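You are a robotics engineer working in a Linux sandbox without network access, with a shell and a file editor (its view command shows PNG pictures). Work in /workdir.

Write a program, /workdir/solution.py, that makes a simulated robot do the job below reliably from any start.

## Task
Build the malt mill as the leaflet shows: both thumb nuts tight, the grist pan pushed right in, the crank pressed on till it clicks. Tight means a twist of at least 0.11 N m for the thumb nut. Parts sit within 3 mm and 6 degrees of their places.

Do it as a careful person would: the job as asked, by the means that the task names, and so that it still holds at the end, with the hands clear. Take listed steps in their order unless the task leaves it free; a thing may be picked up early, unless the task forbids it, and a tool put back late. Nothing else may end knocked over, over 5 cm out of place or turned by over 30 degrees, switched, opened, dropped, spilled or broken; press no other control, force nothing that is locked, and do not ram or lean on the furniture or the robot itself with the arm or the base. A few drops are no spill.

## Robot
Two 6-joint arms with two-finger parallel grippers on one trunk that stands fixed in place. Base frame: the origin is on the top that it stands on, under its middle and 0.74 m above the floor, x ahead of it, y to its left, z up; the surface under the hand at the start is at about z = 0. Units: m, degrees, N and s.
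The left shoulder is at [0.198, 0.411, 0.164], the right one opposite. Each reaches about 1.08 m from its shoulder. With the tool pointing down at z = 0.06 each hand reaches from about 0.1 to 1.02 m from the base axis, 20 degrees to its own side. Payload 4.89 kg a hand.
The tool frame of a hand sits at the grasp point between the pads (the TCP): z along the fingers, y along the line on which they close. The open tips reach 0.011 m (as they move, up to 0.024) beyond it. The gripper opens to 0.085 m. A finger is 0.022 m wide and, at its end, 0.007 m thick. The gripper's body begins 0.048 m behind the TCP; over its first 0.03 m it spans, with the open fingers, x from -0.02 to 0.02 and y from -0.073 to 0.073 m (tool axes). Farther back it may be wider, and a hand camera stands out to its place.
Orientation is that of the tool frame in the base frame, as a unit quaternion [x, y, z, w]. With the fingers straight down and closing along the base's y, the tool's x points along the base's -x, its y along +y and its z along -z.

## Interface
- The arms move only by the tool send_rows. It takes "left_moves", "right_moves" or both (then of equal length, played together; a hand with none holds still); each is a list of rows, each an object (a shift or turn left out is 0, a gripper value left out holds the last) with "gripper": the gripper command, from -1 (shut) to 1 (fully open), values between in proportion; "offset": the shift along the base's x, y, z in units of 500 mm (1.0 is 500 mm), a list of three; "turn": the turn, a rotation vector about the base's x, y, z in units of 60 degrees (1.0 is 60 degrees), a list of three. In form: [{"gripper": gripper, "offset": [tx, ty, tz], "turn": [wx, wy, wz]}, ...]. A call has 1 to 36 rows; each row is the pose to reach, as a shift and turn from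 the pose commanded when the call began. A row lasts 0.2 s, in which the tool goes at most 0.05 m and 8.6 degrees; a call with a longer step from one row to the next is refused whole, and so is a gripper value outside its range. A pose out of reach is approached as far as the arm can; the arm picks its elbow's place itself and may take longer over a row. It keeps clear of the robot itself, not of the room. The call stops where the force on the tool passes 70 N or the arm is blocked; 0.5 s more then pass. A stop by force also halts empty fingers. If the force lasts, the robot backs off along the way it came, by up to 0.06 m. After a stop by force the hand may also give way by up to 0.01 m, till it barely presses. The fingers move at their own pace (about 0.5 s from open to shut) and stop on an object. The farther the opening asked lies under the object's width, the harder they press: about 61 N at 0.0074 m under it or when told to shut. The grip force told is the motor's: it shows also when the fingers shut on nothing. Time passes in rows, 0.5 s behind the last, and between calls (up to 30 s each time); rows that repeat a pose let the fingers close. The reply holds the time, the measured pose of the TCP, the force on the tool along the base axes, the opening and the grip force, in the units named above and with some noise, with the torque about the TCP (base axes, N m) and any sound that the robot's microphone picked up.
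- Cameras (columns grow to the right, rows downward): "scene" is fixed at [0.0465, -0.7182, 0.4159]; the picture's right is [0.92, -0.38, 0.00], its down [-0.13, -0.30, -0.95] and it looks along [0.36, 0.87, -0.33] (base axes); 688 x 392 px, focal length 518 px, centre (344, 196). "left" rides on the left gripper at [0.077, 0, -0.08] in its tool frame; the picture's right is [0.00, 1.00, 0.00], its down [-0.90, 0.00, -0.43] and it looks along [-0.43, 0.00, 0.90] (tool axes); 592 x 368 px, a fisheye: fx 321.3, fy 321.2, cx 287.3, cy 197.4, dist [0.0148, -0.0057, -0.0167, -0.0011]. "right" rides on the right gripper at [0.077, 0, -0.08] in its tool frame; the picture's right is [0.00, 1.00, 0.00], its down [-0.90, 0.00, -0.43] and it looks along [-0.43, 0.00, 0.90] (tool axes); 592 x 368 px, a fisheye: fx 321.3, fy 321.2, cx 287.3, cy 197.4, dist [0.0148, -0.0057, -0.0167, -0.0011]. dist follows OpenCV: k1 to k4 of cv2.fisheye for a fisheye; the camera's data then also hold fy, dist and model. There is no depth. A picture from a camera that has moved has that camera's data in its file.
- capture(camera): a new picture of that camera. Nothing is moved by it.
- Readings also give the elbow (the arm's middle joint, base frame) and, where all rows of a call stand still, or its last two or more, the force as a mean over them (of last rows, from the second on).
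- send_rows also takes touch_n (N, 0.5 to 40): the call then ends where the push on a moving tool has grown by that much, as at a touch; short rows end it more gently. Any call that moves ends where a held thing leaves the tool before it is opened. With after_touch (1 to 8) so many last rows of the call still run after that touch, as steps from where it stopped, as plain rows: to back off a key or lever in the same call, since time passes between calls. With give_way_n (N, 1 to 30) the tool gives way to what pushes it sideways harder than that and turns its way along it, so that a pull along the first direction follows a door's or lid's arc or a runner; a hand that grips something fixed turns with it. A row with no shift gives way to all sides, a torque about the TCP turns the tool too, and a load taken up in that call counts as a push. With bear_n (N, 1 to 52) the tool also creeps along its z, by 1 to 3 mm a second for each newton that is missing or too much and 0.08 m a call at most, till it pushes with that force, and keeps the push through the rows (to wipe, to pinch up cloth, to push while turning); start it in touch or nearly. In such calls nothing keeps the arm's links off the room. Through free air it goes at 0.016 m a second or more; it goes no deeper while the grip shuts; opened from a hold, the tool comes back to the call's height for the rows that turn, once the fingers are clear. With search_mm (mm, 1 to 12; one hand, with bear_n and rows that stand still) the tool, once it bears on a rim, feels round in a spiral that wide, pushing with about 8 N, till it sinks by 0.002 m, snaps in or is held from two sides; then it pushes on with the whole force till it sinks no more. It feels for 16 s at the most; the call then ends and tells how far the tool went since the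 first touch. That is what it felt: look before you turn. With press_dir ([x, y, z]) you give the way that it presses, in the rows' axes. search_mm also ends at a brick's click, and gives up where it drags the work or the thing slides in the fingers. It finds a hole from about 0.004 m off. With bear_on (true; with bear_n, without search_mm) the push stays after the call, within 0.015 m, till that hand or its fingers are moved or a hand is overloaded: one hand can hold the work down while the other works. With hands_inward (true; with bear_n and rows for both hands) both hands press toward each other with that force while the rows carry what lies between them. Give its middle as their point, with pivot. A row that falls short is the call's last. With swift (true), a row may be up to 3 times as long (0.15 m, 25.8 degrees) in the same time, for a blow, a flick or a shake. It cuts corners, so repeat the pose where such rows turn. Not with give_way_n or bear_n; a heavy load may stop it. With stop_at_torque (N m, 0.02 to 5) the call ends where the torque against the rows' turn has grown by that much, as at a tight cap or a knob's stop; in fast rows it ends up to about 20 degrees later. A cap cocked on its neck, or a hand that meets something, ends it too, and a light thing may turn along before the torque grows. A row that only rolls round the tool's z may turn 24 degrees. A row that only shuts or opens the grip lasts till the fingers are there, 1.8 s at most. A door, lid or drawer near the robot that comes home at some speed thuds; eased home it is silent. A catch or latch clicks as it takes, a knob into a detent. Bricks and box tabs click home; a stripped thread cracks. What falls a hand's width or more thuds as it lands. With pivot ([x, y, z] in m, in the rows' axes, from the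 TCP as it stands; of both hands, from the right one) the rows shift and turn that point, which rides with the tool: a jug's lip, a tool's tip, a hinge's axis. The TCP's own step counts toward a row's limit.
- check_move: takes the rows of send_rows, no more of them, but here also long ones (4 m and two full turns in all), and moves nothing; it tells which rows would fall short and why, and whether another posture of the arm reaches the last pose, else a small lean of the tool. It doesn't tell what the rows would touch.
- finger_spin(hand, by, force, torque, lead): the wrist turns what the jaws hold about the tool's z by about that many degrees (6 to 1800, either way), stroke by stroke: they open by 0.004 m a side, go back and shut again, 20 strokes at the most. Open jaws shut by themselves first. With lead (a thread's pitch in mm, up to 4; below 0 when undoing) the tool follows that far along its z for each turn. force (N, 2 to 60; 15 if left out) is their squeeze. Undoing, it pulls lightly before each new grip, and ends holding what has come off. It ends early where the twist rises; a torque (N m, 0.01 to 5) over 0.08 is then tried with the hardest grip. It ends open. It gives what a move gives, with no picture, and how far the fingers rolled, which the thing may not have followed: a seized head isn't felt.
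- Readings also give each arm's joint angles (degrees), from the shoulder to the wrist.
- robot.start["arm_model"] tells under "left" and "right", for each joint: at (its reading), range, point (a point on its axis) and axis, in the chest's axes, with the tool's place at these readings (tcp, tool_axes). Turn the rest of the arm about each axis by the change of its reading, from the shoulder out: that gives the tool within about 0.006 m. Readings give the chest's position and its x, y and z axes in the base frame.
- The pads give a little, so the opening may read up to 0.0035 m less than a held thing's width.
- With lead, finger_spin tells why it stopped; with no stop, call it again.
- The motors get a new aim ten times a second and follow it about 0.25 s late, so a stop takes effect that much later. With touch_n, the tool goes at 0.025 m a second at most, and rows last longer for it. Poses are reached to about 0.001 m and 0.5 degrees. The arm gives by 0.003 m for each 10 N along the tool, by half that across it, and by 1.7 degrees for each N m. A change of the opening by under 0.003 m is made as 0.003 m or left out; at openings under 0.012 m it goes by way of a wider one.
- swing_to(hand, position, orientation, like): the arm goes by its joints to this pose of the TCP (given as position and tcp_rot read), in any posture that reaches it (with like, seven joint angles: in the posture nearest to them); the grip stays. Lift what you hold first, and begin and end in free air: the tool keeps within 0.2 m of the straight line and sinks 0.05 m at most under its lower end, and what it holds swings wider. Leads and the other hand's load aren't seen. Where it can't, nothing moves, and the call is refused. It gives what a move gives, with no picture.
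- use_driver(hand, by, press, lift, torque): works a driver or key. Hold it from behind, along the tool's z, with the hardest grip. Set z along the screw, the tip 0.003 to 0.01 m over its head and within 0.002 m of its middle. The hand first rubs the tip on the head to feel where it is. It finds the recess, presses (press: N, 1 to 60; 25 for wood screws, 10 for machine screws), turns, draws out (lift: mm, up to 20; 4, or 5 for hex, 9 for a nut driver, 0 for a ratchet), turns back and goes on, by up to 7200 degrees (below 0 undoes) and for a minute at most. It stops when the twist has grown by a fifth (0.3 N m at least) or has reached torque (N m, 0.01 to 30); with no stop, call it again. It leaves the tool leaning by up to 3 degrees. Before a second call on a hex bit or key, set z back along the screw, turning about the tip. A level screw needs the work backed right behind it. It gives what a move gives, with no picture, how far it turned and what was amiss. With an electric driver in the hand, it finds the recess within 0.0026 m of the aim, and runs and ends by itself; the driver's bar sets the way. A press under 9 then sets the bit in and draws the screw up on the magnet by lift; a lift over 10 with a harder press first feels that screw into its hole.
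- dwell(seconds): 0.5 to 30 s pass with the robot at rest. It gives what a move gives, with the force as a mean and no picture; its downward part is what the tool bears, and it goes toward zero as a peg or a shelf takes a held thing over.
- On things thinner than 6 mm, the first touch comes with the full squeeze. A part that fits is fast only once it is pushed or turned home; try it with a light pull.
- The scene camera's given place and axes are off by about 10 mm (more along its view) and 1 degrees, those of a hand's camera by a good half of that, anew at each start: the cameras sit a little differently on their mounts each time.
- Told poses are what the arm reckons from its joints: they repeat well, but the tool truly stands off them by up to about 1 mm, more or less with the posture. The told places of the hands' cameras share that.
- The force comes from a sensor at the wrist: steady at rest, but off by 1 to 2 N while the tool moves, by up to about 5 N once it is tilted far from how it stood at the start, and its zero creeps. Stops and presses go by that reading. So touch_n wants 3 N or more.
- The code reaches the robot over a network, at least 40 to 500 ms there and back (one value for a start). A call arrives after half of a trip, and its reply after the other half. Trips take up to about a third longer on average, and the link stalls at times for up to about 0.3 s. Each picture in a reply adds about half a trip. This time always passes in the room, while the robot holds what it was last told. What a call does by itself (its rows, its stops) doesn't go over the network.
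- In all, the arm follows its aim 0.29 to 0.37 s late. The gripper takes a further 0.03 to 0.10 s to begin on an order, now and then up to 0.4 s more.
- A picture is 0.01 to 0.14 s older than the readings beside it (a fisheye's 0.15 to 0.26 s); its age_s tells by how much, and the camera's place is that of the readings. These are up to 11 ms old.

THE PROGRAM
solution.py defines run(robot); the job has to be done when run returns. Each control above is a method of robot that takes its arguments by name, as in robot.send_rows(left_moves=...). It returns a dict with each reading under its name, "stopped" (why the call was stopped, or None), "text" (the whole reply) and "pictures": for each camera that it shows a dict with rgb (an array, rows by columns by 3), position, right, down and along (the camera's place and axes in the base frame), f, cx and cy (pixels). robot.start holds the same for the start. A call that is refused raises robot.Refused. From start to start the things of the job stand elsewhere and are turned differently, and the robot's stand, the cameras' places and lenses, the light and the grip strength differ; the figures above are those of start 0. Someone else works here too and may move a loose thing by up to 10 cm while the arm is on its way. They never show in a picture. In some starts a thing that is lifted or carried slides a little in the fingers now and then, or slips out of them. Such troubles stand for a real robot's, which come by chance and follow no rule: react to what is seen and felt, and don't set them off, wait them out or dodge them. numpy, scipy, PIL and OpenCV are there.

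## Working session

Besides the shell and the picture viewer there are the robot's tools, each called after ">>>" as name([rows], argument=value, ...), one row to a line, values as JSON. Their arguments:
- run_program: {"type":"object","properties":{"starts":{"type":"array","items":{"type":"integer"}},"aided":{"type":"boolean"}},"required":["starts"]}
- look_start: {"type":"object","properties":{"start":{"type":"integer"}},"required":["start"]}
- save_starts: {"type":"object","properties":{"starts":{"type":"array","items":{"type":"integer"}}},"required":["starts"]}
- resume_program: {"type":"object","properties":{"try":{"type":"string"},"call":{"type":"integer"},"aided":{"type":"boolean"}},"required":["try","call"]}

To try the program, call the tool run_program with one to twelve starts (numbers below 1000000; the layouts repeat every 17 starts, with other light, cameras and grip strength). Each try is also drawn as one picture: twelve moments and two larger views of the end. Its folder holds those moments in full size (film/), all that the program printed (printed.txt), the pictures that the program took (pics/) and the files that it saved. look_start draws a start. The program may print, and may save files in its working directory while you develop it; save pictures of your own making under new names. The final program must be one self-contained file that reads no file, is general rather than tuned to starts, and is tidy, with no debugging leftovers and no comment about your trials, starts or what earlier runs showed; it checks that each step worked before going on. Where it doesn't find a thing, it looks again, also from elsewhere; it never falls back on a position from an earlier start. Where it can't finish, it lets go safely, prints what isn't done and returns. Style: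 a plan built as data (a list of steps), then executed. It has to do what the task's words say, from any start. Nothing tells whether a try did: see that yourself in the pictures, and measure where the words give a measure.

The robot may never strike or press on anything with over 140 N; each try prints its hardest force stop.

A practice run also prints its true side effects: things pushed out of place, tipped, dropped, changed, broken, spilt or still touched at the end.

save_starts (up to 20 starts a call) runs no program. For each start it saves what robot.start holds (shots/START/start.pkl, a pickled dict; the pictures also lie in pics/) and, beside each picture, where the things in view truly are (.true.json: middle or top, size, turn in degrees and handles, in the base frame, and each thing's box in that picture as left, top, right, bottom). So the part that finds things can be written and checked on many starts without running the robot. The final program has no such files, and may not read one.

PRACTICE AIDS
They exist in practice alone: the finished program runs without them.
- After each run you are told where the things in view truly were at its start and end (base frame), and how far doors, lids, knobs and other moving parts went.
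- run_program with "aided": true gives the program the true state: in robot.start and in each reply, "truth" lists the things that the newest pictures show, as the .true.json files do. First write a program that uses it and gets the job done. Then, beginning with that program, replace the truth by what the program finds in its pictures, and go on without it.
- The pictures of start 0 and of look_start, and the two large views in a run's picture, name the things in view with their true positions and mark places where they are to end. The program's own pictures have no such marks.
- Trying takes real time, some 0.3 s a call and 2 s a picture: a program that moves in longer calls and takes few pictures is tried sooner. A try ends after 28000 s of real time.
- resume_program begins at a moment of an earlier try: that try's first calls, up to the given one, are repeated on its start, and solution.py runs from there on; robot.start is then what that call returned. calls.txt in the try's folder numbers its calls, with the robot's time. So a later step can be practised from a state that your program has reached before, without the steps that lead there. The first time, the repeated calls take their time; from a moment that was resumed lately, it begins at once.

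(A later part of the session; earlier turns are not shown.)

```bash
cd /workdir && cat src/d_vision.py src/e_arm.py src/f_grasps.py
```

```text
# ---------------------------------------------------------------- seeing

BLURS, DIRECTIONS = (2.0, 0.8), 8
TONE_SPREAD = np.array([0.15, 0.025, 0.035])
PLATE_MIDDLE, PLATE_HALF = np.array([0.06, 0.42]), np.array([0.101, 0.096])


class View:
    """A picture of a hand camera. Its mount holds the camera's calibration, shared by all its views."""

    def __init__(self, picture, mount):
        self.image = cv2.GaussianBlur(np.asarray(picture["rgb"], np.float32), (0, 0), 0.6)
        self.told = shift(picture["position"])
        axes = np.c_[picture["right"], picture["down"], picture["along"]]
        self.told[:3, :3] = Rotation.from_matrix(axes).as_matrix()
        self.focal = np.array([picture["f"], picture.get("fy", picture["f"])])
        self.centre = np.array([picture["cx"], picture["cy"]])
        self.dist = picture.get("dist", np.zeros(4))
        self.mount = mount
        self.blockers = []
        self.robot_depth = np.full(self.image.shape[:2], np.inf, np.float32)

    @property
    def pose(self):
        return self.told @ self.mount.error

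    def project(self, points):
        p = apply(inv(self.pose), points)
        r = np.hypot(p[..., 0], p[..., 1]) + 1e-12
        angle = np.arctan2(r, p[..., 2])
        square, k = np.minimum(angle * angle, 1.7), self.dist
        bent = angle * (1 + square * (k[0] + square * (k[1] + square * (k[2] + square * k[3]))))
        return p[..., :2] * (bent / r)[..., None] * self.focal + self.centre

    @property
    def eye(self):
        return self.pose[:3, 3]

    @property
    def tool(self):
        return self.told @ inv(self.mount.told)

    def cover(self, spheres):
        """Notes where parts of the robot, given as spheres, stand in the picture."""
        sight = spheres[:, :3] - self.eye
        distance = np.linalg.norm(sight, axis=1)
        angle = np.arange(12)[:, None] * np.pi / 6
        for k in np.argsort(-distance):
            if sight[k] @ self.pose[:3, 2] > 0.2 * distance[k] and distance[k] > 1.3 * spheres[k, 3]:
                a = unit(np.cross(sight[k], self.pose[:3, 0]))
                b = unit(np.cross(sight[k], a))
                rim = self.project(spheres[k, :3] + 1.1 * spheres[k, 3] * (np.cos(angle) * a + np.sin(angle) * b))
                cv2.fillConvexPoly(self.robot_depth, rim.round().astype(np.int32), float(distance[k]))

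    def shows(self, points):
        height, width = self.image.shape[:2]
        u, v = np.moveaxis(self.project(points), -1, 0)
        depth = self.robot_depth[np.clip(v, 0, height - 1).astype(int), np.clip(u, 0, width - 1).astype(int)]
        return ((u > 4) & (u < width - 5) & (v > 4) & (v < height - 5)
                & (np.hypot(u - self.centre[0], v - self.centre[1]) < self.focal[0])
                & (np.linalg.norm(points - self.eye, axis=-1) < depth))

    @cached_property
    def ridges(self):
        """Maps (blur x direction x rows x columns, 0 to 255) of how clearly an edge of that direction passes."""
        gx, gy = (cv2.Scharr(self.image, -1, *order, scale=1 / 32) for order in ((1, 0), (0, 1)))
        xx, xy, yy = (cv2.GaussianBlur((a * b).sum(2), (0, 0), 0.6) for a, b in ((gx, gx), (gx, gy), (gy, gy)))
        level = np.linalg.norm(self.image, axis=2) + 60
        maps = np.zeros((len(BLURS), DIRECTIONS, *level.shape), np.uint8)
        for k in range(DIRECTIONS):
            c, s = np.cos(k * np.pi / DIRECTIONS), np.sin(k * np.pi / DIRECTIONS)
            across = np.maximum(c * c * xx + 2 * c * s * xy + s * s * yy, 0)
            contrast = (np.maximum(np.sqrt(across) - np.sqrt(np.maximum(xx + yy - across, 0)), 0) / level) ** 2
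            ridge = (contrast / (cv2.dilate(contrast.astype(np.float32), np.ones((3, 3))) + 0.03 ** 2)).astype(np.float32)
            for b, blur in enumerate(BLURS):
                wide = cv2.GaussianBlur(ridge, (0, 0), blur) * (0.8 + 0.3 * blur)
                maps[b, k] = np.minimum(255, 255 * wide)
        return maps

    def tones(self):
        """Brightness and two colour differences of each pixel, in units of their spread on a plain surface."""
        red, green, blue = np.moveaxis(np.log(self.image + 12), -1, 0)
        return np.dstack([(red + green + blue) / 3, red - green, green - blue]) / TONE_SPREAD

    def backdrops(self):
        """For the table and for the arms' foot plates: the pixels that should show it, and those that may."""
        height, width = self.image.shape[:2]
        pixels = (np.dstack(np.meshgrid(np.arange(width), np.arange(height))) - self.centre) / self.focal
        angle = np.linalg.norm(pixels, axis=2) + 1e-9
        sight = np.dstack([pixels * (np.sin(angle) / angle)[..., None], np.cos(angle)]) @ self.pose[:3, :3].T
        ground = self.eye[:2] + sight[..., :2] * (self.eye[2] / np.maximum(-sight[..., 2:], 1e-3))
        off_plate = (abs(np.dstack([ground[..., 0], abs(ground[..., 1])]) - PLATE_MIDDLE) - PLATE_HALF).max(2)
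        free = np.isinf(self.robot_depth) & (angle < 1)
        return {"table": (free & (off_plate > 0.01) & (abs(ground - [0.3, 0]) < [0.3, 0.6]).all(2), free),
                "plate": (free & (off_plate < -0.01), off_plate < 0.012)}

    @cached_property
    def oddness(self):
        """How unlike its backdrop each pixel looks, from 0 to 1."""
        tones = self.tones()
        u, v = np.meshgrid(np.linspace(-1, 1, tones.shape[1]), np.linspace(-1, 1, tones.shape[0]))
        terms = np.dstack([np.ones_like(u), u, v, u * u, u * v, v * v])
        distance = np.full(u.shape, 1e4)
        for name, (sure, possible) in self.backdrops().items():
            if name not in self.mount.backdrops:
                continue
            off = tones - self.mount.backdrops[name]
            sample, basis = off[::3, ::3][sure[::3, ::3]], terms[::3, ::3][sure[::3, ::3]]
            shading = np.zeros((6, 3))
            for spread in ((3, 1.5, 1.5), 1, 1, 1, 1):
                weight = 1 / (1 + (((sample - basis @ shading) / spread) ** 2).sum(1, keepdims=True) / 2) ** 3
                shading = np.linalg.solve(basis.T @ (basis * weight) + np.diag([2, 20, 20, 20, 20, 20]),
                                          basis.T @ (sample * weight))
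            grain = sample - basis @ shading
            grain = grain[(grain ** 2).sum(1) < 6]
            spread = (grain.T @ grain + 10 * np.eye(3)) / (len(grain) + 10) + np.diag([0.4, 0.32, 0.29]) ** 2
            off -= terms @ shading
            unlike = ((off @ np.linalg.inv(spread)) * off).sum(2)
            distance = np.where(possible, np.minimum(distance, unlike), distance)
        return (distance ** 2 / (distance ** 2 + 22 ** 2)).astype(np.float32)

    def unhidden(self, bodies):
        """1 for the pixels that show neither the robot nor one of the bodies, else 0."""
        hidden = np.isfinite(self.robot_depth).astype(np.uint8)
        for body in [blocker for blocker, _ in self.blockers] + list(bodies):
            for points in body.shape.outlines:
                points = body.world(points)
                ahead = unit(points - self.eye) @ self.pose[:3, 2] > 0.1
                if ahead.sum() > 2:
                    cv2.fillConvexPoly(hidden, cv2.convexHull(self.project(points[ahead]).round().astype(np.int32)), 1)
        return 1 - cv2.dilate(hidden, np.ones((5, 5))).astype(np.float32)

    def colours(self, pixels):
        pixels = pixels.astype(np.float32)
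        return cv2.remap(self.image, pixels[..., 0], pixels[..., 1], cv2.INTER_CUBIC,
                         borderMode=cv2.BORDER_REPLICATE)


@dataclass
class Mount:
    """A hand camera's told place on the tool, how it truly sits against that, and the tones of its backdrops."""
    told: np.ndarray
    error: np.ndarray = field(default_factory=lambda: np.eye(4))
    backdrops: dict = field(default_factory=dict)

    def learn_backdrops(self, views):
        for name in ("table", "plate"):
            sample = np.vstack([view.tones()[view.backdrops()[name][0]][::7] for view in views])
            if len(sample) > 50:
                sample = sample[::len(sample) // 1500 + 1]
                self.backdrops[name] = sample[(cdist(sample, sample) < 1.5).sum(1).argmax()]


class Outline:
    """The points on a body's edges that a view should show, and how they move in its picture."""

    def __init__(self, body, view, others=(), most=None):
        eye = view.eye
        index = body.shape.seen_from(body.local(eye), most)
        points = body.world(body.shape.points[index])
        keep = view.shows(points)
        for other, margin in itertools.chain(view.blockers, ((other, 0.2 * MM) for other in others)):
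            keep[keep] = ~other.hides(points[keep], eye, margin)
        self.view, self.index, self.points = view, index[keep], points[keep]
        self.pixels = view.project(self.points)
        self.slope = (view.project(self.points[:, None] + 1e-5 * np.eye(3)) - self.pixels[:, None]) / 1e-5
        along = np.einsum("ikj,ik->ij", self.slope, body.shape.along[self.index] @ body.pose[:3, :3].T)
        density = np.linalg.norm(self.slope, axis=(1, 2)) / np.sqrt(2)
        self.weight = body.shape.weight[self.index] * np.minimum(1, np.linalg.norm(along, axis=1) / density)
        self.along = unit(along)
        self.across = self.along[:, ::-1] * [1, -1]
        self.direction = (np.arctan2(*self.across.T[::-1]) * DIRECTIONS / np.pi).round().astype(int) % DIRECTIONS
        self.origin = body.pose[:3, 3]

    def flow(self, twists):
        """Pixel motions (points x twists x 2) for twists of the body, see play()."""
        motion = (twists[:, :3] + np.cross(twists[:, 3:6], self.points[:, None])
                  + twists[:, 6:] * (self.points - self.origin)[:, None])
        return motion @ self.slope

    def score(self, moves, blur):
        """How much edge lies under the points after each set of moves (sets x points x 2)."""
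        maps = self.view.ridges[blur]
        u, v = np.moveaxis(self.pixels + 0.5 + moves, -1, 0).astype(np.int32)
        return maps[self.direction, v.clip(0, maps.shape[1] - 1), u.clip(0, maps.shape[2] - 1)] @ self.weight / 255

    def nearest(self, reach):
        """For each point, how far across it the likeliest edge lies (pixels) and how clear that is."""
        if not len(self.index):
            return np.zeros(0), np.zeros(0)
        steps = np.arange(-np.ceil(reach) - 1.5, np.ceil(reach) + 1.51, 0.5)
        line = self.pixels[:, None] + self.across[:, None] * steps[:, None]
        a, b, c = (self.view.colours(line + side * self.along[:, None]) for side in (-1.0, 0.0, 1.0))
        mean = (a + b + c) / 3
        rise = np.linalg.norm(mean[:, 2:] - mean[:, :-2], axis=2)
        askew = np.linalg.norm(a - c, axis=2)[:, 2:-2] / 2
        contrast = np.maximum(0, rise[:, 1:-1] - askew) / (np.linalg.norm(mean[:, 2:-2], axis=2) + 60)
        offsets = steps[2:-2]
        peak = (rise[:, 1:-1] >= rise[:, :-2]) & (rise[:, 1:-1] > rise[:, 2:]) & (abs(offsets) <= reach + 0.3)
        clear = peak * contrast ** 2 / (contrast ** 2 + 0.04 ** 2)
        best = (clear * np.exp(-(offsets / reach) ** 2)).argmax(1)
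        row = np.arange(len(best))
        a, b, c = (rise[row, best + k] for k in range(3))
        fine = np.clip(0.5 * (a - c) / np.minimum(a - 2 * b + c, -1e-6), -0.5, 0.5)
        return offsets[best] + fine * 0.5, clear[row, best]


def trust(offset, clear, reach):
    return clear / (1 + (offset / (0.4 * reach)) ** 2) ** 2


def play(frame, shifts=(0, 0, 0), turns=(0, 0, 0), growth=0.0):
    """Twists (velocity at the base's origin, spin, growth) that span how far a body may lie off its pose:
    shifts (mm) along and turns (degrees) about the axes of a frame."""
    axes = frame[:3, :3].T
    spins = axes * np.radians(turns)[:, None]
    twists = np.r_[np.c_[axes * np.array(shifts)[:, None] * MM, np.zeros((3, 4))],
                   np.c_[np.cross(frame[:3, 3], spins), spins, np.zeros(3)], [[0, 0, 0, 0, 0, 0, growth]]]
    return twists[twists.any(1)]


def twisted(body, twist):
    middle = body.middle
    pose = shift(middle + twist[:3] + np.cross(twist[3:6], middle)) @ turn(twist[3:6], np.degrees(1)) @ shift(-middle)
    return replace(body, pose=pose @ body.pose, scale=body.scale * (1 + twist[6]))


def search(body, views, twists, others=(), count=1500):
    """The pose within the play at which most of the body's edges lie on edges in the views."""
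    outlines = [outline for outline in (Outline(body, view, others, 500) for view in views) if len(outline.index) > 5]
    if not outlines:
        return body
    flows = [outline.flow(twists) for outline in outlines]
    pixel = 1 / np.maximum(1, np.sqrt(np.concatenate([(flow ** 2).sum(2) for flow in flows]).mean(0)))
    random = np.random.default_rng(0)
    tries = random.uniform(-1, 1, (count, len(twists)))
    for blur, jitter, size in ((0, 1.2, 600), (0, 0.8, 600), (1, 0.5, 300), (1, 0.25, 150), (1, 0, 0)):
        scores = sum(outline.score(np.tensordot(tries, flow, (1, 1)), blur) for outline, flow in zip(outlines, flows))
        best = tries[np.argsort(-scores * (1 - 0.02 * (tries ** 2).mean(1)))[:max(1, size // 10)]]
        tries = np.r_[best, np.repeat(best, 9, 0) + random.normal(0, jitter, (9 * len(best), len(twists))) * pixel]
        tries = tries.clip(-1.1, 1.1)
    return twisted(body, best[0] @ twists)


def refine(body, views, twists, others=(), reaches=(2.5, 2, 1.5, 1.5)):
    """The pose nearby at which the body's edges lie best on those in the views."""
    gone = np.zeros(len(twists))
    for reach in reaches:
        normal, push = np.eye(len(twists)), -gone
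        for view in views:
            outline = Outline(body, view, others)
            offset, clear = outline.nearest(reach)
            weight = trust(offset, clear, reach) * outline.weight
            effect = np.einsum("ikj,ij->ik", outline.flow(twists), outline.across)
            normal, push = normal + effect.T @ (effect * weight[:, None]), push + effect.T @ (weight * offset)
        step = np.linalg.solve(normal, push)
        body, gone = twisted(body, step @ twists), gone + step
    return body


def tally(body, views, others=()):
    """How many of the body's edge points the views bear out, and how many they should show."""
    outlines = [Outline(body, view, others) for view in views]
    return (sum(trust(*outline.nearest(2), 2) @ outline.weight for outline in outlines),
            sum(outline.weight.sum() for outline in outlines))


def support(body, views, others=()):
    """The share (0 to 1) of the body's edges that the views bear out."""
    found, total = tally(body, views, others)
    return found / (total + 10)


def fill(body, views):
    """How much the least striking piece of the body stands out from the backdrop, from 0 to 1."""
    least = 1.0
    for core in body.shape.cores:
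        points, values = body.world(core), []
        for view in views:
            u, v = view.project(points[view.shows(points)]).round().astype(int).T
            values += list(view.oddness[v, u])
        least = min(least, np.mean(values) if values else 1.0)
    return least


def fit(body, views, twists, others=()):
    return refine(search(body, views, twists, others), views, twists, others)


def calibrate(body, views):
    """Fits the pose and scale of an upright body, and with them the mount of the camera that took the views."""
    mount = views[0].mount
    rough = play(shift(body.middle), (12, 12, 0), (0, 0, 3), 0.06)
    guides = [fit(search(body, [view], rough, count=6000), [view], play(shift(body.middle), (2, 2, 5), (1.5, 1.5, 1.5)))
              for view in views]
    marks = [view.project(guide.world(body.shape.points)) for view, guide in zip(views, guides)]
    sureness = [support(guide, [view]) ** 2 for view, guide in zip(views, guides)]
    for step, reach in enumerate((30, 10, 5, 3, 2.5, 2, 1.5, 1.5, 1.5)):
        twists = play(shift(body.middle), (10, 10, 10), (0, 0, 3), 0.03)
        normal, push = np.eye(11), np.zeros(11)
        for view, mark, sure in zip(views, marks, sureness):
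            outline = Outline(body, view)
            if step < 4:
                offset, clear = ((mark[outline.index] - outline.pixels) * outline.across).sum(1), sure
            else:
                offset, clear = outline.nearest(reach)
            weight = trust(offset, clear, reach) * outline.weight
            flow = np.concatenate([outline.flow(twists), -outline.flow(play(view.pose, (5, 5, 5), (1, 1, 1)))], 1)
            effect = np.einsum("ikj,ij->ik", flow, outline.across)
            normal, push = normal + effect.T @ (effect * weight[:, None]), push + effect.T @ (weight * offset)
        change = np.linalg.solve(normal, push)
        body = twisted(body, change[:5] @ twists)
        mount.error = mount.error @ nudge(np.eye(4), np.r_[5 * MM * change[5:8], np.radians(change[8:11])])
    return body


# ---------------------------------------------------------------- the arms

UPPER_ARM, FOREARM, WRIST_SIDE, WRIST_OUT, WRIST_DOWN = 0.425, 0.392, 0.134, 0.1, 0.242
CAMERA = shift(0.0766, 0, -0.080) @ turn(Z, 90) @ turn(X, -25.5)
OPEN = 0.085
FOOT, SHOULDER, UPPER, ELBOW, WRIST = 4, 8, 17, 20, 30  # where these links end among an arm's spheres


def tip_reach(gap):
    """How far the finger tips stand beyond the TCP at an opening."""
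    return np.sqrt(0.0575 ** 2 - (gap / 2 - 0.0057) ** 2) - 0.033


def beads(a, b, radius, count):
    return np.c_[np.linspace(a, b, count), np.full(count, radius)]


def hand_spheres(gap):
    """Spheres (x, y, z, radius) that fill the gripper and its camera, in the tool frame."""
    y, tip = gap / 2, tip_reach(gap)
    knuckle = np.array([0.055 + 0.08 * gap, -0.064 - 0.27 * gap])
    side = [beads((x, y + 0.0038, tip - 0.003), (x, y + 0.0038, tip - 0.034), 0.0038, 6) for x in (-0.0078, 0, 0.0078)]
    for x in (-1, 1):
        side += [beads((0.004 * x, y + 0.009, tip - 0.030), (0.004 * x, y + 0.024, tip - 0.051), 0.008, 3),
                 beads((0.012 * x, y + 0.008, tip - 0.045), (0.012 * x, 0.014, -0.075), 0.008, 4),
                 beads((0.004 * x, y + 0.026, tip - 0.053), (0.004 * x, *knuckle), 0.009, 4)]
    side = np.vstack(side)
    return np.vstack([side, side * [1, -1, 1, 1], beads((0, -0.025, -0.090), (0, 0.025, -0.090), 0.026, 3),
                      beads((0, 0, -0.112), (0, 0, -0.145), 0.042, 2),
                      beads((0.082, -0.005, -0.090), (0.082, 0.005, -0.090), 0.021, 2),
                      beads((0.070, 0, -0.110), (0.045, 0, -0.125), 0.016, 2),
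                      beads((-0.043, 0, -0.085), (-0.043, 0, -0.105), 0.020, 2)])


class Arm:
    """Kinematics of one arm. Joint vectors hold its six moving joints, in degrees."""

    def __init__(self, hand, start):
        model = start["arm_model"][hand]
        self.base = np.add(model["point"][0], start["chest position"])
        self.side = np.sign(model["axis"][0][2])
        self.limits = np.delete(np.array(model["range"]), 2, 0) + np.outer([6, 6, 4, 4, 6, 13], [1, -1])

    def chain(self, joints):
        q = np.radians(np.atleast_2d(joints))
        bearing, pitch = self.side * q[:, 0], q[:, 1] + q[:, 2] - q[:, 3]
        out = np.c_[np.cos(bearing), np.sin(bearing), 0 * bearing]
        aside = self.side * np.cross(Z, out)

        def leaning(angle):
            return out * np.sin(angle)[:, None] + Z * np.cos(angle)[:, None]

        elbow = self.base + UPPER_ARM * leaning(q[:, 1])
        wrist = elbow + FOREARM * leaning(q[:, 1] + q[:, 2])
        centre = wrist + WRIST_SIDE * aside + WRIST_OUT * leaning(pitch + np.pi / 2)
        axes = (Rotation.from_euler("ZYX", np.c_[bearing, pitch, self.side * (np.pi / 2 - q[:, 4])])
                * Rotation.from_euler("z", -self.side * q[:, 5:])).as_matrix() @ DOWN[:3, :3]
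        tool = np.tile(np.eye(4), (len(q), 1, 1))
        tool[:, :3, :3], tool[:, :3, 3] = axes, centre + WRIST_DOWN * axes[:, :, 2]
        return aside, elbow, wrist, centre, tool

    def tool(self, joints):
        return self.chain(joints)[-1]

    def solve(self, poses):
        """Joints for tool poses, elbow up and wrist outward; NaN where a pose is out of reach."""
        poses = np.reshape(poses, (-1, 4, 4))
        along = poses[:, :3, 2]
        centre = poses[:, :3, 3] - WRIST_DOWN * along - self.base
        with np.errstate(invalid="ignore"):
            bearing = (np.arctan2(centre[:, 1], centre[:, 0])
                       - np.arcsin(self.side * WRIST_SIDE / np.hypot(centre[:, 0], centre[:, 1])))
            out = np.c_[np.cos(bearing), np.sin(bearing), 0 * bearing]
            left = np.cross(Z, out)
            roll = np.arcsin((along * left).sum(1))
            pitch = np.arctan2(-(along * out).sum(1), -along[:, 2])
            r = (centre * out).sum(1) - WRIST_OUT * np.cos(pitch)
            h = centre[:, 2] + WRIST_OUT * np.sin(pitch)
            bend = np.arccos((r * r + h * h - UPPER_ARM ** 2 - FOREARM ** 2) / (2 * UPPER_ARM * FOREARM))
            lift = np.arctan2(r, h) - np.arctan2(FOREARM * np.sin(bend), UPPER_ARM + FOREARM * np.cos(bend))
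            ahead = out * np.cos(pitch)[:, None] - Z * np.sin(pitch)[:, None]
            spin = np.arctan2(-(poses[:, :3, 1] * ahead).sum(1), -(poses[:, :3, 0] * ahead).sum(1))
            q = np.degrees(np.c_[self.side * bearing, lift, bend, lift + bend - pitch,
                                 np.pi / 2 - self.side * roll, -self.side * spin])
            q[:, 0] = wrap(q[:, 0])
            good = ((q > self.limits[:, 0]) & (q < self.limits[:, 1])).all(1) & (abs(q[:, 4] - 90) < 72) & (q[:, 2] > 12)
        q[~good] = np.nan
        return q

    def spheres(self, joints):
        """Centres (postures x spheres x 3) and radii of spheres that fill the links, and the tool poses."""
        aside, elbow, wrist, centre, tool = self.chain(joints)
        base = np.broadcast_to(self.base, elbow.shape)
        down = tool[:, :3, 2]
        links = [(base - 0.13 * Z, base + 0.005 * Z, 0.066, 4),
                 (base + 0.06 * aside, base + 0.155 * aside, 0.068, 3),
                 (base + 0.138 * aside, elbow + 0.138 * aside, 0.056, 10),
                 (elbow + 0.15 * aside, elbow + 0.02 * aside, 0.066, 3),
                 (elbow + 0.007 * aside, wrist + 0.007 * aside, 0.047, 10),
                 (wrist - 0.015 * aside, wrist + WRIST_SIDE * aside, 0.047, 5),
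                 (1.2 * (wrist + WRIST_SIDE * aside) - 0.2 * centre, centre, 0.047, 4),
                 (centre - 0.02 * down, centre + 0.08 * down, 0.047, 4)]
        centres = np.concatenate([np.linspace(a, b, n, axis=1) for a, b, _, n in links], 1)
        return centres, np.concatenate([np.full(n, r) for _, _, r, n in links]), tool


def finger_pads(gap):
    tip, y = tip_reach(gap) / MM, gap / 2 / MM
    link = prism(0, [(y + 7, tip - 18), (y + 14, tip - 20), (y + 34, tip - 52), (y + 7, tip - 52)], (-11, 11))
    return Shape(mirrored([box((-11, 11), (y, y + 7.5), (tip - 38, tip)), link], 1), step=20)


# ---------------------------------------------------------------- ways to hold the parts

APPROACH = 0.05


def opening(width):
    return min(OPEN, width + 0.016)


def letting_go(width):
    return max(0.013, width + 0.0045)


@dataclass(frozen=True, eq=False)
class Grasp:
    """The tool's pose in a part's frame, the width held there, how second-rate the hold is, and whether the
    part can be mounted with it or only carried."""
    tool: np.ndarray
    width: float
    cost: float
    mounts: bool


@dataclass(frozen=True)
class Handle:
    """Two opposite faces of a part, in millimetres. The fingers may come at them from any of the angles,
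    counted about the closing axis from the usual approach, and go past the centre by any of the depths."""
    centre: tuple
    closing: np.ndarray
    width: float
    depths: tuple
    angles: tuple = tuple(range(-180, 180, 15))
    approach: np.ndarray = field(default_factory=lambda: -Z)
    cost: float = 0.0
    mounts: bool = True

    def grasps(self, scale):
        width = self.width * scale * MM
        for angle, (rank, depth), side in itertools.product(self.angles, enumerate(self.depths), (1, -1)):
            z = apply(turn(self.closing, angle), self.approach)
            tool = shift(np.array(self.centre) * scale * MM + z * (depth * MM - tip_reach(width)))
            tool[:3, :3] = np.c_[np.cross(side * self.closing, z), side * self.closing, z]
            yield Grasp(tool, width, self.cost + 0.5 * rank, self.mounts)


LEANS = (0, -20, 20, -40, 40)
HANDLES = {
    "frame": [Handle((0, 36.4, 80), Y, 12.5, (8,), (0,))],
    "bearing": [Handle((0, 0, 21), X, 15.4, (7, 2, -2)), Handle((0, 0, 16), Y, 19.4, (6, 1, -2), cost=1)],
    "idle roller": [Handle((0, 0, 0), Y, 29.2, (4.5,), LEANS)],
    "drive roller": [Handle((1.5, 0, 0), Y, 29.2, (3.5,), LEANS)],
    "keeper bar": [Handle((0, 0, 15), X, 15.6, (1.5, -2, -5)), Handle((0, 0, 15), Y, 54, (3, -2), cost=1)],
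    "thumb nut": [Handle((0, 0, 10.4), Y, 20.8, (5, 1), (0,)),
                  Handle((0, 0, 10.4), Y, 20.8, (5, 1, -2), tuple(range(15, 360, 15)), mounts=False),
                  Handle((0, 0, 10.4), Y, 20.8, (-2,), (0,), cost=1, mounts=False)],
    "crank": [Handle((17.2, 0, -26), X, 5.1, (7, 4), (-70, -90, -110, 70, 90, 110)),
              *(Handle(centre, Z, 21, (6, 2), LEANS, side * Y, 1, False)
                for centre in ((7, 0, 0), (38, 0, -66.1), (60, 0, -66.1)) for side in (1, -1))],
    "hopper": [Handle((43.4, 0, 90), X, 2.8, (10,), LEANS),
               Handle((0, 55.4, 92.5), unit([0, 69.9, -52.5]), 2.9, (10,), LEANS, -unit([0, 52.5, 69.9]), 3)],
    "pan": [Handle((0, -66, 24), X, 13.6, (3, 0), (*range(-60, 181, 15), 7.5, 22.5, 37.5)),
            *(Handle((side * 23, -52, 32), Y, 2.4, (9,), LEANS, cost=1) for side in (1, -1)),
            *(Handle((side * 42.2, 0, 32), X, 2.2, (9,), LEANS, cost=1) for side in (1, -1))]}

HALF_TURN = [np.eye(4), turn(Z, 180)]
ROLLS = [turn(X, angle) for angle in (0, -14, 14, -28, 28)]
SYMMETRIES = {"frame": HALF_TURN, "bearing": HALF_TURN, "keeper bar": HALF_TURN, "hopper": HALF_TURN,
              "drive roller": ROLLS, "idle roller": [a @ b for a in HALF_TURN for b in ROLLS],
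              "crank": [np.eye(4)], "pan": [np.eye(4)], "thumb nut": [turn(Z, angle) for angle in range(0, 360, 30)]}


@cache
def grasps_of(kind, scale):
    """All grasps of a part in which the open hand stays clear of the part itself."""
    part = Body(SHAPES[kind], np.eye(4), scale)

    def fits(grasp):
        spheres = hand_spheres(opening(grasp.width))
        return part.clearance(apply(grasp.tool, spheres[:, :3]), spheres[:, 3]).min() > MM

    return [grasp for handle in HANDLES[kind] for grasp in handle.grasps(scale) if fits(grasp)]
```

```bash
cd /workdir && cat src/g_rig.py src/h_finding.py
```

```text
# ---------------------------------------------------------------- moving the robot

TRAVEL_CLEARANCE = 0.02
PARKINGS = np.array([(bearing, -15, 100, 85, 90, 0) for bearing in (-55, -100, -150, -10)], float)
CARRY_HEIGHTS = (0.08, 0.12, 0.16, 0.2, 0.26, 0.33, 0.42)
MAST = Body(mast_shape(), np.eye(4), kind="mast")


@dataclass
class Bench:
    """What is known to stand around the robot. Things not yet found may reach up to the unseen height;
    mounted parts are posed in the mill's frame; the area holds the chart's cells that belong to the table."""
    table: float = -0.005
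    unseen: float = 0.3
    wall: float = 0.7
    area: np.ndarray = None
    frame: Body = None
    mounted: dict = field(default_factory=dict)
    loose: list = field(default_factory=list)
    fixtures: list = field(default_factory=lambda: [MAST])

    def placed(self, part):
        return part.at(self.frame.pose @ part.pose)

    def assembly(self):
        return [self.frame, *map(self.placed, self.mounted.values())] if self.frame else []

    def things(self, *without):
        return [body for body in self.assembly() + self.loose + self.fixtures if body not in without]


def other(hand):
    return HANDS[1 - HANDS.index(hand)]


def gripper_row(gap):
    return {} if gap is None else {"gripper": float(np.clip(2 * gap / OPEN - 1, -1, 1))}


class Rig:
    """The robot, and ways between its postures that touch nothing on the bench."""

    def __init__(self, robot, bench):
        self.robot, self.bench, self.state = robot, bench, dict(robot.start)
        self.arms = {hand: Arm(hand, robot.start) for hand in HANDS}
        self.mounts = {hand: Mount(CAMERA.copy()) for hand in HANDS}
        self.camera_offsets = {hand: [] for hand in HANDS}
        self.held = {hand: None for hand in HANDS}
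        self.heard = ""
        plate = Shape([box((-101, 101), (-96, 96), (-20, 0))], step=50)
        self.plates = [Body(plate, shift(arm.base * [1, 1, 0])) for arm in self.arms.values()]
        self.scene_camera = np.r_[robot.start["pictures"]["scene"]["position"], 0.05]
        self.random = np.random.default_rng(0)

    # -------- readings

    def tool(self, hand):
        pose = shift(self.state[f"{hand}_position"])
        pose[:3, :3] = Rotation.from_quat(self.state[f"{hand}_tcp_rot"]).as_matrix()
        return pose

    def joints(self, hand):
        return np.delete(self.state[f"{hand}_joint angles"], 2)

    def gap(self, hand):
        return float(np.clip(self.state[f"{hand}_finger_gap"], 0, OPEN))

    def force(self, hand):
        return np.array(self.state[f"{hand}_contact_force"])

    # -------- room

    def robot_spheres(self, hand, joints=None):
        centres, radii, tool = self.arms[hand].spheres(self.joints(hand) if joints is None else joints)
        gripper = hand_spheres(self.gap(hand))
        spheres = np.r_[np.c_[centres[0], radii], np.c_[apply(tool[0], gripper[:, :3]), gripper[:, 3]]]
        load = self.held[hand] if joints is None else None
        return spheres if load is None else np.r_[spheres, [[*apply(tool[0], load.middle), load.radius]]]

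    def clearance(self, hand, joints, gap=None, load=None, things=None, beside=(None,), fine=1, least=-1.0):
        """The distance (0.05 at most) of the arm, and of a load given in the tool frame, from all else.

        The other arm may stand in the best of the postures beside. The fingers' and the load's distance counts
        fine times over. Postures of NaN, and those that come to the least or less, are given as -1."""
        joints = np.atleast_2d(joints)
        result = np.full(len(joints), -1.0)
        rows = np.flatnonzero(~np.isnan(joints).any(1))
        if not len(rows):
            return result
        links, link_radii, tools = self.arms[hand].spheres(joints[rows])
        carried = hand_spheres(self.gap(hand) if gap is None else gap)
        if load is not None:
            outline = load.world(load.shape.points[::max(1, len(load.shape.points) // 90)])
            carried = np.r_[carried, np.c_[outline, np.zeros(len(outline))]]
        centres = np.concatenate([links, np.einsum("nij,kj->nki", tools[:, :3, :3], carried[:, :3]) + tools[:, None, :3, 3]], 1)
        radii = np.r_[link_radii + 0.003, carried[:, 3]]
        index = np.arange(len(radii))
        times = np.where(radii < 0.009, fine, 1)
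        bonus = np.select([index < FOOT, index < SHOULDER], [1, 0.015])  # these only turn on the spot
        coarse = (radii > 0.015) | (index % 4 == 0)

        def from_room(centres):
            floor = self.bench.table + self.bench.unseen * (index >= ELBOW)
            return ((np.minimum(centres[..., 2] - floor, self.bench.wall - centres[..., 0]) - radii + bonus) * times).min(1)

        def from_body(body):
            return lambda centres: ((body.clearance(centres, np.broadcast_to(radii, centres.shape[:2])) + bonus) * times).min(1)

        def from_itself(centres):
            gaps = []
            for own, limb in ((index < UPPER, coarse & (index >= WRIST)),
                              ((index >= UPPER) & (index < WRIST - 2), coarse & (index >= len(link_radii)))):
                between_them = np.linalg.norm(centres[:, limb, None] - centres[:, None, own], axis=3)
                gaps.append((between_them - radii[own] - radii[limb, None]).min((1, 2)))
            return np.min(gaps, 0) - 0.002

        def from_other_arm(centres):
            best = np.full(len(centres), -1.0)
            for posture in beside:
                tight = best < 0.05
                far = self.robot_spheres(other(hand), posture)
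                far = np.r_[far[(far[:, 3] > 0.015) | (np.arange(len(far)) % 4 == 0)], [self.scene_camera]]
                gaps = (cdist(centres[tight][:, coarse].reshape(-1, 3), far[:, :3]) - far[:, 3]).min(1, initial=1)
                gaps = (gaps.reshape(-1, coarse.sum()) - radii[coarse] - 0.008).min(1, initial=1)
                best[tight] = np.maximum(best[tight], gaps)
            return best

        bodies = (self.bench.things() if things is None else things) + self.plates
        free = np.full(len(rows), 0.05)
        for test in [from_room, *map(from_body, bodies), from_itself, from_other_arm]:
            free = np.minimum(free, test(centres))
            keep = free > least
            rows, centres, free = rows[keep], centres[keep], free[keep]
            if not len(rows):
                break
        result[rows] = free
        return result

    def route(self, hand, start, goal, **world):
        """Postures that lead from start to goal clear of everything, a load no higher than need be; or None."""
        arm = self.arms[hand]
        ends = arm.tool([start, goal])
        slack = self.clearance(hand, [start, goal], **world) - 0.002

        def through(stops):
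            if np.isnan(stops).any():
                return None
            way = np.vstack([np.linspace(a, b, int(abs(b - a).max() / 1.5) + 2) for a, b in zip(stops, stops[1:])])
            tools = arm.tool(way)
            need = np.minimum(TRAVEL_CLEARANCE, np.min(
                [slack[k] + 0.15 * np.linalg.norm(tools[:, :3, 3] - ends[k, :3, 3], axis=1) for k in (0, 1)], 0))
            return way if all((self.clearance(hand, way[part], least=need.min(), **world) >= need[part]).all()
                              for part in (slice(0, None, 8), slice(None))) else None

        def raised(joints, pose, height):
            return arm.solve(shift(0, 0, height - pose[2, 3]) @ pose)[0] if height > pose[2, 3] else joints

        near = np.linalg.norm(ends[0, :3, 3] - ends[1, :3, 3]) < 0.12
        for height in ((-1.0,) if near else ()) + CARRY_HEIGHTS[3 * (world.get("load") is None):]:
            way = through([start, raised(start, ends[0], height), raised(goal, ends[1], height), goal])
            if way is not None:
                return way
        for attempt in range(240):
            stops = [start]
            for k in (0, 1):
                aside = shift(self.random.normal(0, 0.04, 3) * [1, 1, 0] + Z * self.random.uniform(0.01, 0.2))
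                stops.append(arm.solve(aside @ ends[k])[0])
            if attempt % 3:
                lift, bend = self.random.uniform(-25, 15), self.random.uniform(70, 115)
                middle = (np.array(start) + goal) / 2
                stops.insert(2, np.array([middle[0] + self.random.normal(0, 20), lift, bend, lift + bend, 90, middle[5]]))
            way = through(stops + [goal])
            if way is not None:
                return way
        return None

    # -------- controls

    def call(self, control, **arguments):
        try:
            reply = getattr(self.robot, control)(**arguments)
        except self.robot.Refused as refusal:
            raise Setback(f"{control} was refused: {refusal}")
        self.state.update(reply)
        self.heard += str(reply.get("heard") or "")
        if "left the tool" in str(reply.get("stopped")):
            raise Slip("a part slipped out of the fingers")
        return reply

    def send(self, hand, poses, gap=None, **options):
        twists = [between(self.tool(hand), pose) for pose in poses]
        rows = [{"offset": (twist[:3] / 0.5).tolist(), "turn": (np.degrees(twist[3:]) / 60).tolist(), **gripper_row(gap)}
                for twist in twists]
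        return self.call("send_rows", **{f"{hand}_moves": rows}, **options)

    def grip(self, hand, gap):
        self.call("send_rows", **{f"{hand}_moves": [gripper_row(gap)]})

    def follow(self, hand, poses, gap=None, **options):
        """Moves through free air; anything that stops the hand is a setback.

        The arm ignores steps of under a millimetre and lags behind long ones, so the last row is made short."""
        poses = list(poses)
        before = poses[-2] if len(poses) > 1 else self.tool(hand)
        last = apart(before, poses[-1])[0]
        if last > 5 * MM:
            poses.insert(-1, nudge(poses[-1], between(poses[-1], before) * 2.8 * MM / last))
        while poses:
            here = self.tool(hand)
            count = 1
            while count < min(len(poses), 36) and apart(here, poses[count])[1] < 160:
                count += 1
            batch, poses = poses[:count], poses[count:]
            reply = self.send(hand, batch, gap, **options)
            distance, angle = apart(self.tool(hand), batch[-1])
            if reply["stopped"] or distance > 0.012 or angle > 4:
                raise Setback(f"the {hand} arm didn't get through: {reply['stopped'] or 'it fell short'}")

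    def line(self, hand, pose, gap=None, step=0.012, **options):
        self.follow(hand, straight(self.tool(hand), pose, step, 5), gap, **options)

    def feel(self, hand, pose, force):
        """Goes slowly toward a pose, till the push has grown by the force; tells whether it met something."""
        distance = apart(self.tool(hand), pose)[0]
        return bool(self.send(hand, straight(self.tool(hand), pose, max(2.5 * MM, distance / 35)), touch_n=force)["stopped"])

    def press(self, hand, direction, force, **options):
        return self.send(hand, [self.tool(hand)] * 4, bear_n=force, press_dir=list(direction), **options)

    def ease(self, hand, idle):
        """Gives way till the force on the tool is about the idle one again."""
        for _ in range(6):
            push = self.force(hand) - idle
            if np.linalg.norm(push) < 4:
                return
            self.send(hand, [shift(unit(push) * max(1.2 * MM, 0.17 * MM * np.linalg.norm(push))) @ self.tool(hand)])

    def travel(self, hand, goal, gap=None):
        """Goes to a posture, round whatever stands in the way."""
        start, load = self.joints(hand), self.held[hand]
        if abs(start - goal).max() < 0.3:
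            return
        way = self.route(hand, start, goal, gap=gap, load=load)
        if way is None:
            raise NoWay(f"no free way for the {hand} arm")
        tools = self.arms[hand].tool(way)
        stride = 0.04 if load is None else 0.022
        pace = [max(distance / stride, angle / 7.5) for distance, angle in map(apart, tools, tools[1:])]
        pace = np.r_[0, np.cumsum(np.maximum(pace, abs(np.diff(way, axis=0)).max(1) / 12) + 1e-9)]
        marks = np.linspace(0, pace[-1], int(pace[-1]) + 2)
        marks = np.sort(np.r_[marks[1:], 0.35 * marks[1], pace[-1] - 0.35 * marks[1]])
        self.follow(hand, self.arms[hand].tool(np.array([np.interp(marks, pace, q) for q in way.T]).T), gap)

    def parked(self, hand):
        return abs(PARKINGS - self.joints(hand)).max(1).min() < 3

    def make_way(self, hand, poses):
        """Parks the other arm where it leaves this hand room for all the tool poses."""
        joints = self.arms[hand].solve(poses)
        room = np.array([self.clearance(hand, joints, things=[], beside=[parking]).min() for parking in PARKINGS])
        there = abs(PARKINGS - self.joints(other(hand))).max(1) < 3
        self.travel(other(hand), PARKINGS[np.argmax(room + 0.004 * there - 0.001 * np.arange(len(room)))])

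    def reach(self, hand, pose, gap=None):
        goal = self.arms[hand].solve(pose)[0]
        if np.isnan(goal).any():
            raise NoWay(f"the {hand} arm doesn't reach there")
        self.travel(hand, goal, gap)

    def capture(self, hand):
        picture = self.call("capture", camera=hand)["pictures"][hand]
        mount = self.mounts[hand]
        view = View(picture, mount)
        tool = view.told @ inv(CAMERA)
        self.camera_offsets[hand].append((view.told[:3, 3] - self.tool(hand)[:3, 3]) @ tool[:3, :3])
        mount.told[:3, 3] = np.median(self.camera_offsets[hand], 0)
        own = self.robot_spheres(hand, self.joints(hand))
        view.cover(np.r_[own[own[:, 3] > 0.005], self.robot_spheres(other(hand))])
        view.blockers = [(Body(finger_pads(self.gap(hand)), view.tool), 0.3 * MM)]
        return view


# ---------------------------------------------------------------- finding things on the table

CELL = 0.003
SURE_SUPPORT, LEAST_SUPPORT = 0.38, 0.22
LEVELS = np.array([4, 10, 19, 29, 42, 62, 85]) * MM
CORNER, FAR_CORNER = np.array([-0.15, -0.84]), np.array([0.9, 0.84])


@cache
def stencil(rest):
    """Spots (x, y, level) that a part covers as seen from anywhere above, and spots around it that it doesn't."""
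    body, random = rest.body((0, 0, 0), 0, 1.0), np.random.default_rng(0)
    corners = body.world(body.shape.corners)
    margin = 0.011 + 0.1 * body.radius
    spots = random.uniform(corners.min(0)[:2] - margin, corners.max(0)[:2] + margin, (2500, 2))
    level = random.choice(np.flatnonzero(LEVELS < corners[:, 2].max()), len(spots))
    points = np.c_[spots, LEVELS[level]]
    sights = [Z] + [apply(turn(Z, bearing), [0.6, 0, 1]) for bearing in range(0, 360, 60)]
    covered = sum(body.hides(points - sight * points[:, 2:], 2 * sight, 0) for sight in sights)
    spots = np.c_[spots, level]
    return spots[covered == len(sights)][:60], spots[covered <= 1][:60]


class Chart:
    """For spots at some levels above the table: how much they stand out from it, over all views that show them."""

    def __init__(self, views, table, known=()):
        self.views, self.table, self.known = views, table, list(known)
        self.grid = np.dstack(np.meshgrid(*map(np.arange, CORNER, FAR_CORNER, (CELL, CELL)), indexing="ij"))
        odd, seen = np.zeros((2, len(LEVELS), *self.grid.shape[:2]), np.float32)
        for view in views:
            unhidden = view.unhidden(known)
            maps = np.dstack([view.oddness * unhidden, unhidden])
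            for level, height in enumerate(LEVELS):
                points = np.dstack([self.grid[::2, ::2], np.full(self.grid[::2, ::2].shape[:2], table + height)])
                nearness = (0.3 / np.linalg.norm(points - view.eye, axis=2)) ** 2
                fields = cv2.pyrUp(np.dstack([view.project(points), nearness]).astype(np.float32))
                fields = fields[:self.grid.shape[0], :self.grid.shape[1]]
                found = cv2.remap(maps, fields[..., 0], fields[..., 1], cv2.INTER_LINEAR)
                odd[level] += found[..., 0] * np.minimum(fields[..., 2], 1)
                seen[level] += found[..., 1] * np.minimum(fields[..., 2], 1)
        self.odd = (odd + 0.01) / (seen + 0.03)
        self.seen = seen[0] > 0.15

    def bare_table(self):
        """The largest patch of cells that show nothing but the table."""
        bare = cv2.morphologyEx(((self.odd[0] < 0.3) & self.seen).astype(np.uint8), cv2.MORPH_OPEN, np.ones((5, 5)))
        _, labels, sizes, _ = cv2.connectedComponentsWithStats(bare)
        return labels == 1 + sizes[1:, cv2.CC_STAT_AREA].argmax()

    def matches(self, rest, scale, area):
        """The best places for a part lying in that way: for each, the bodies that fit there about equally well."""
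        inside, outside = stencil(rest)
        radius = SHAPES[rest.kind].radius
        anchor = inside[np.linalg.norm(inside[:, :2] - inside[:, :2].mean(0), axis=1).argmin()]
        spots = np.r_[inside, outside]
        weights = np.r_[np.full(len(inside), 1 / len(inside)), np.full(len(outside), -1 / len(outside))]
        stride = 1 + (radius > 0.07) + (radius > 0.2)
        cells = np.argwhere(((self.odd[int(anchor[2])] > 0.5) & area)[::stride, ::stride]) * stride
        if not len(cells):
            return
        step = np.clip(np.degrees(0.008 / radius), 4, 22.5)
        yaws = np.linspace(0, rest.period, int(np.ceil(rest.period / step)), endpoint=False)
        border = int(2 * radius / CELL) + 10
        odd = np.pad(self.odd, ((0, 0), (border, border), (border, border)), constant_values=0.5)
        base = np.ravel_multi_index((0, *(cells + border).T), odd.shape)
        scores = np.zeros((len(yaws), len(cells)))
        for k, yaw in enumerate(yaws):
            offsets = ((spots[:, :2] - anchor[:2]) @ turn(Z, yaw)[:2, :2].T * scale / CELL).round()
            offsets = (spots[:, 2] * odd[0].size + offsets @ [odd.shape[2], 1]).astype(int)
            scores[k] = odd.ravel()[base[:, None] + offsets] @ weights
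        for _ in range(4 if radius > 0.04 else 10):
            best = scores.max()
            if best < 0.28:
                return
            near = np.flatnonzero(np.linalg.norm(cells - cells[scores.max(0).argmax()], axis=1) * CELL < min(0.8 * radius, 0.04))
            by_yaw, where = scores[:, near].max(1), near[scores[:, near].argmax(1)]
            peak = (by_yaw >= np.maximum(np.roll(by_yaw, 1), np.roll(by_yaw, -1))) | (radius < 0.025)
            places = [np.r_[self.grid[tuple(cells[cell])] - turn(Z, yaw)[:2, :2] @ anchor[:2] * scale, self.table]
                      for cell, yaw in zip(where, yaws)]
            yield [rest.body(places[k], yaws[k], scale) for k in np.flatnonzero(peak & (by_yaw > best - 0.17))], step
            scores[:, near] = 0

    def best_views(self, body, count):
        def worth(view):
            points = body.world(body.shape.points[::len(body.shape.points) // 40 + 1])
            shown = view.shows(points)
            for other in self.known:
                shown &= ~other.hides(points, view.eye, 0)
            return shown.mean() ** 2 / max(np.linalg.norm(body.middle - view.eye), 0.2)

        worths = np.array([worth(view) for view in self.views])
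        return [self.views[k] for k in np.argsort(-worths)[:count] if worths[k] > 0.3 * worths.max() > 0]

    def candidates(self, rest, scale, area, rough):
        """Bodies lying in that way, each with the weight of its evidence and its edges' support."""
        for bodies, step in self.matches(rest, scale, area):
            views = self.best_views(bodies[0], 1 if rough else 3)
            slack = 2 + 8 * rough + 0.12 * bodies[0].radius / MM

            def freedom(body):
                return play(shift(body.middle), (slack, slack, 0), (0, 0, (9 + 0.3 * step) * (rest.period > 1)), 0.06 * rough)

            if len(bodies) > 3:
                bodies = [search(body, views[:1], freedom(body), self.known, 400) for body in bodies]
                bodies = sorted(bodies, key=lambda body: -support(body, views, self.known))[:3]
            for body in bodies:
                body = search(body, views, freedom(body), self.known, int(300 * slack))
                body = fit(body, views, 0.3 * freedom(body), self.known)
                share, filled = support(body, views, self.known), fill(body, views)
                note("candidate", rest.kind, rest.about_x, rest.about_y, (body.middle * 1e3).round(), share, filled)
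                if filled > 0.3 or rough:
                    yield share * (0.5 + filled) * 0.85 ** rest.flips, share, body

    def find(self, wanted, scale, area, rough=False):
        """Up to so many bodies of each kind: first all that are beyond doubt, then the likeliest for the rest."""
        found, area = [], area.astype(np.uint8)
        for flips, sure in ((0, True), (2, True), (2, False)):
            for kind, count in wanted.items():
                missing = count - sum(body.kind == kind for body in found)
                rests = [rest for rest in RESTS if rest.kind == kind and rest.flips <= flips and missing]
                options = [option for rest in rests for option in self.candidates(rest, scale, area > 0, rough)]
                for _, share, body in sorted(options, key=lambda option: -option[0]):
                    enough = SURE_SUPPORT if sure and "roller" not in kind else LEAST_SUPPORT
                    if missing and share > enough and not any(overlap(body, other) for other in found + self.known):
                        found.append(body)
                        missing -= 1
                        outline = ((footprint(body) - CORNER) / CELL)[..., ::-1].round().astype(np.int32)
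                        cv2.fillConvexPoly(area, outline, 0)
                        cv2.polylines(area, [outline], True, 0, 3)
        return found


def footprint(body):
    return cv2.convexHull(body.world(body.shape.corners)[:, :2].astype(np.float32))


def overlap(a, b):
    """Whether two bodies claim the same part of the table."""
    outlines = footprint(a), footprint(b)
    return cv2.intersectConvexConvex(*outlines)[0] > 0.6 * min(map(cv2.contourArea, outlines))
```

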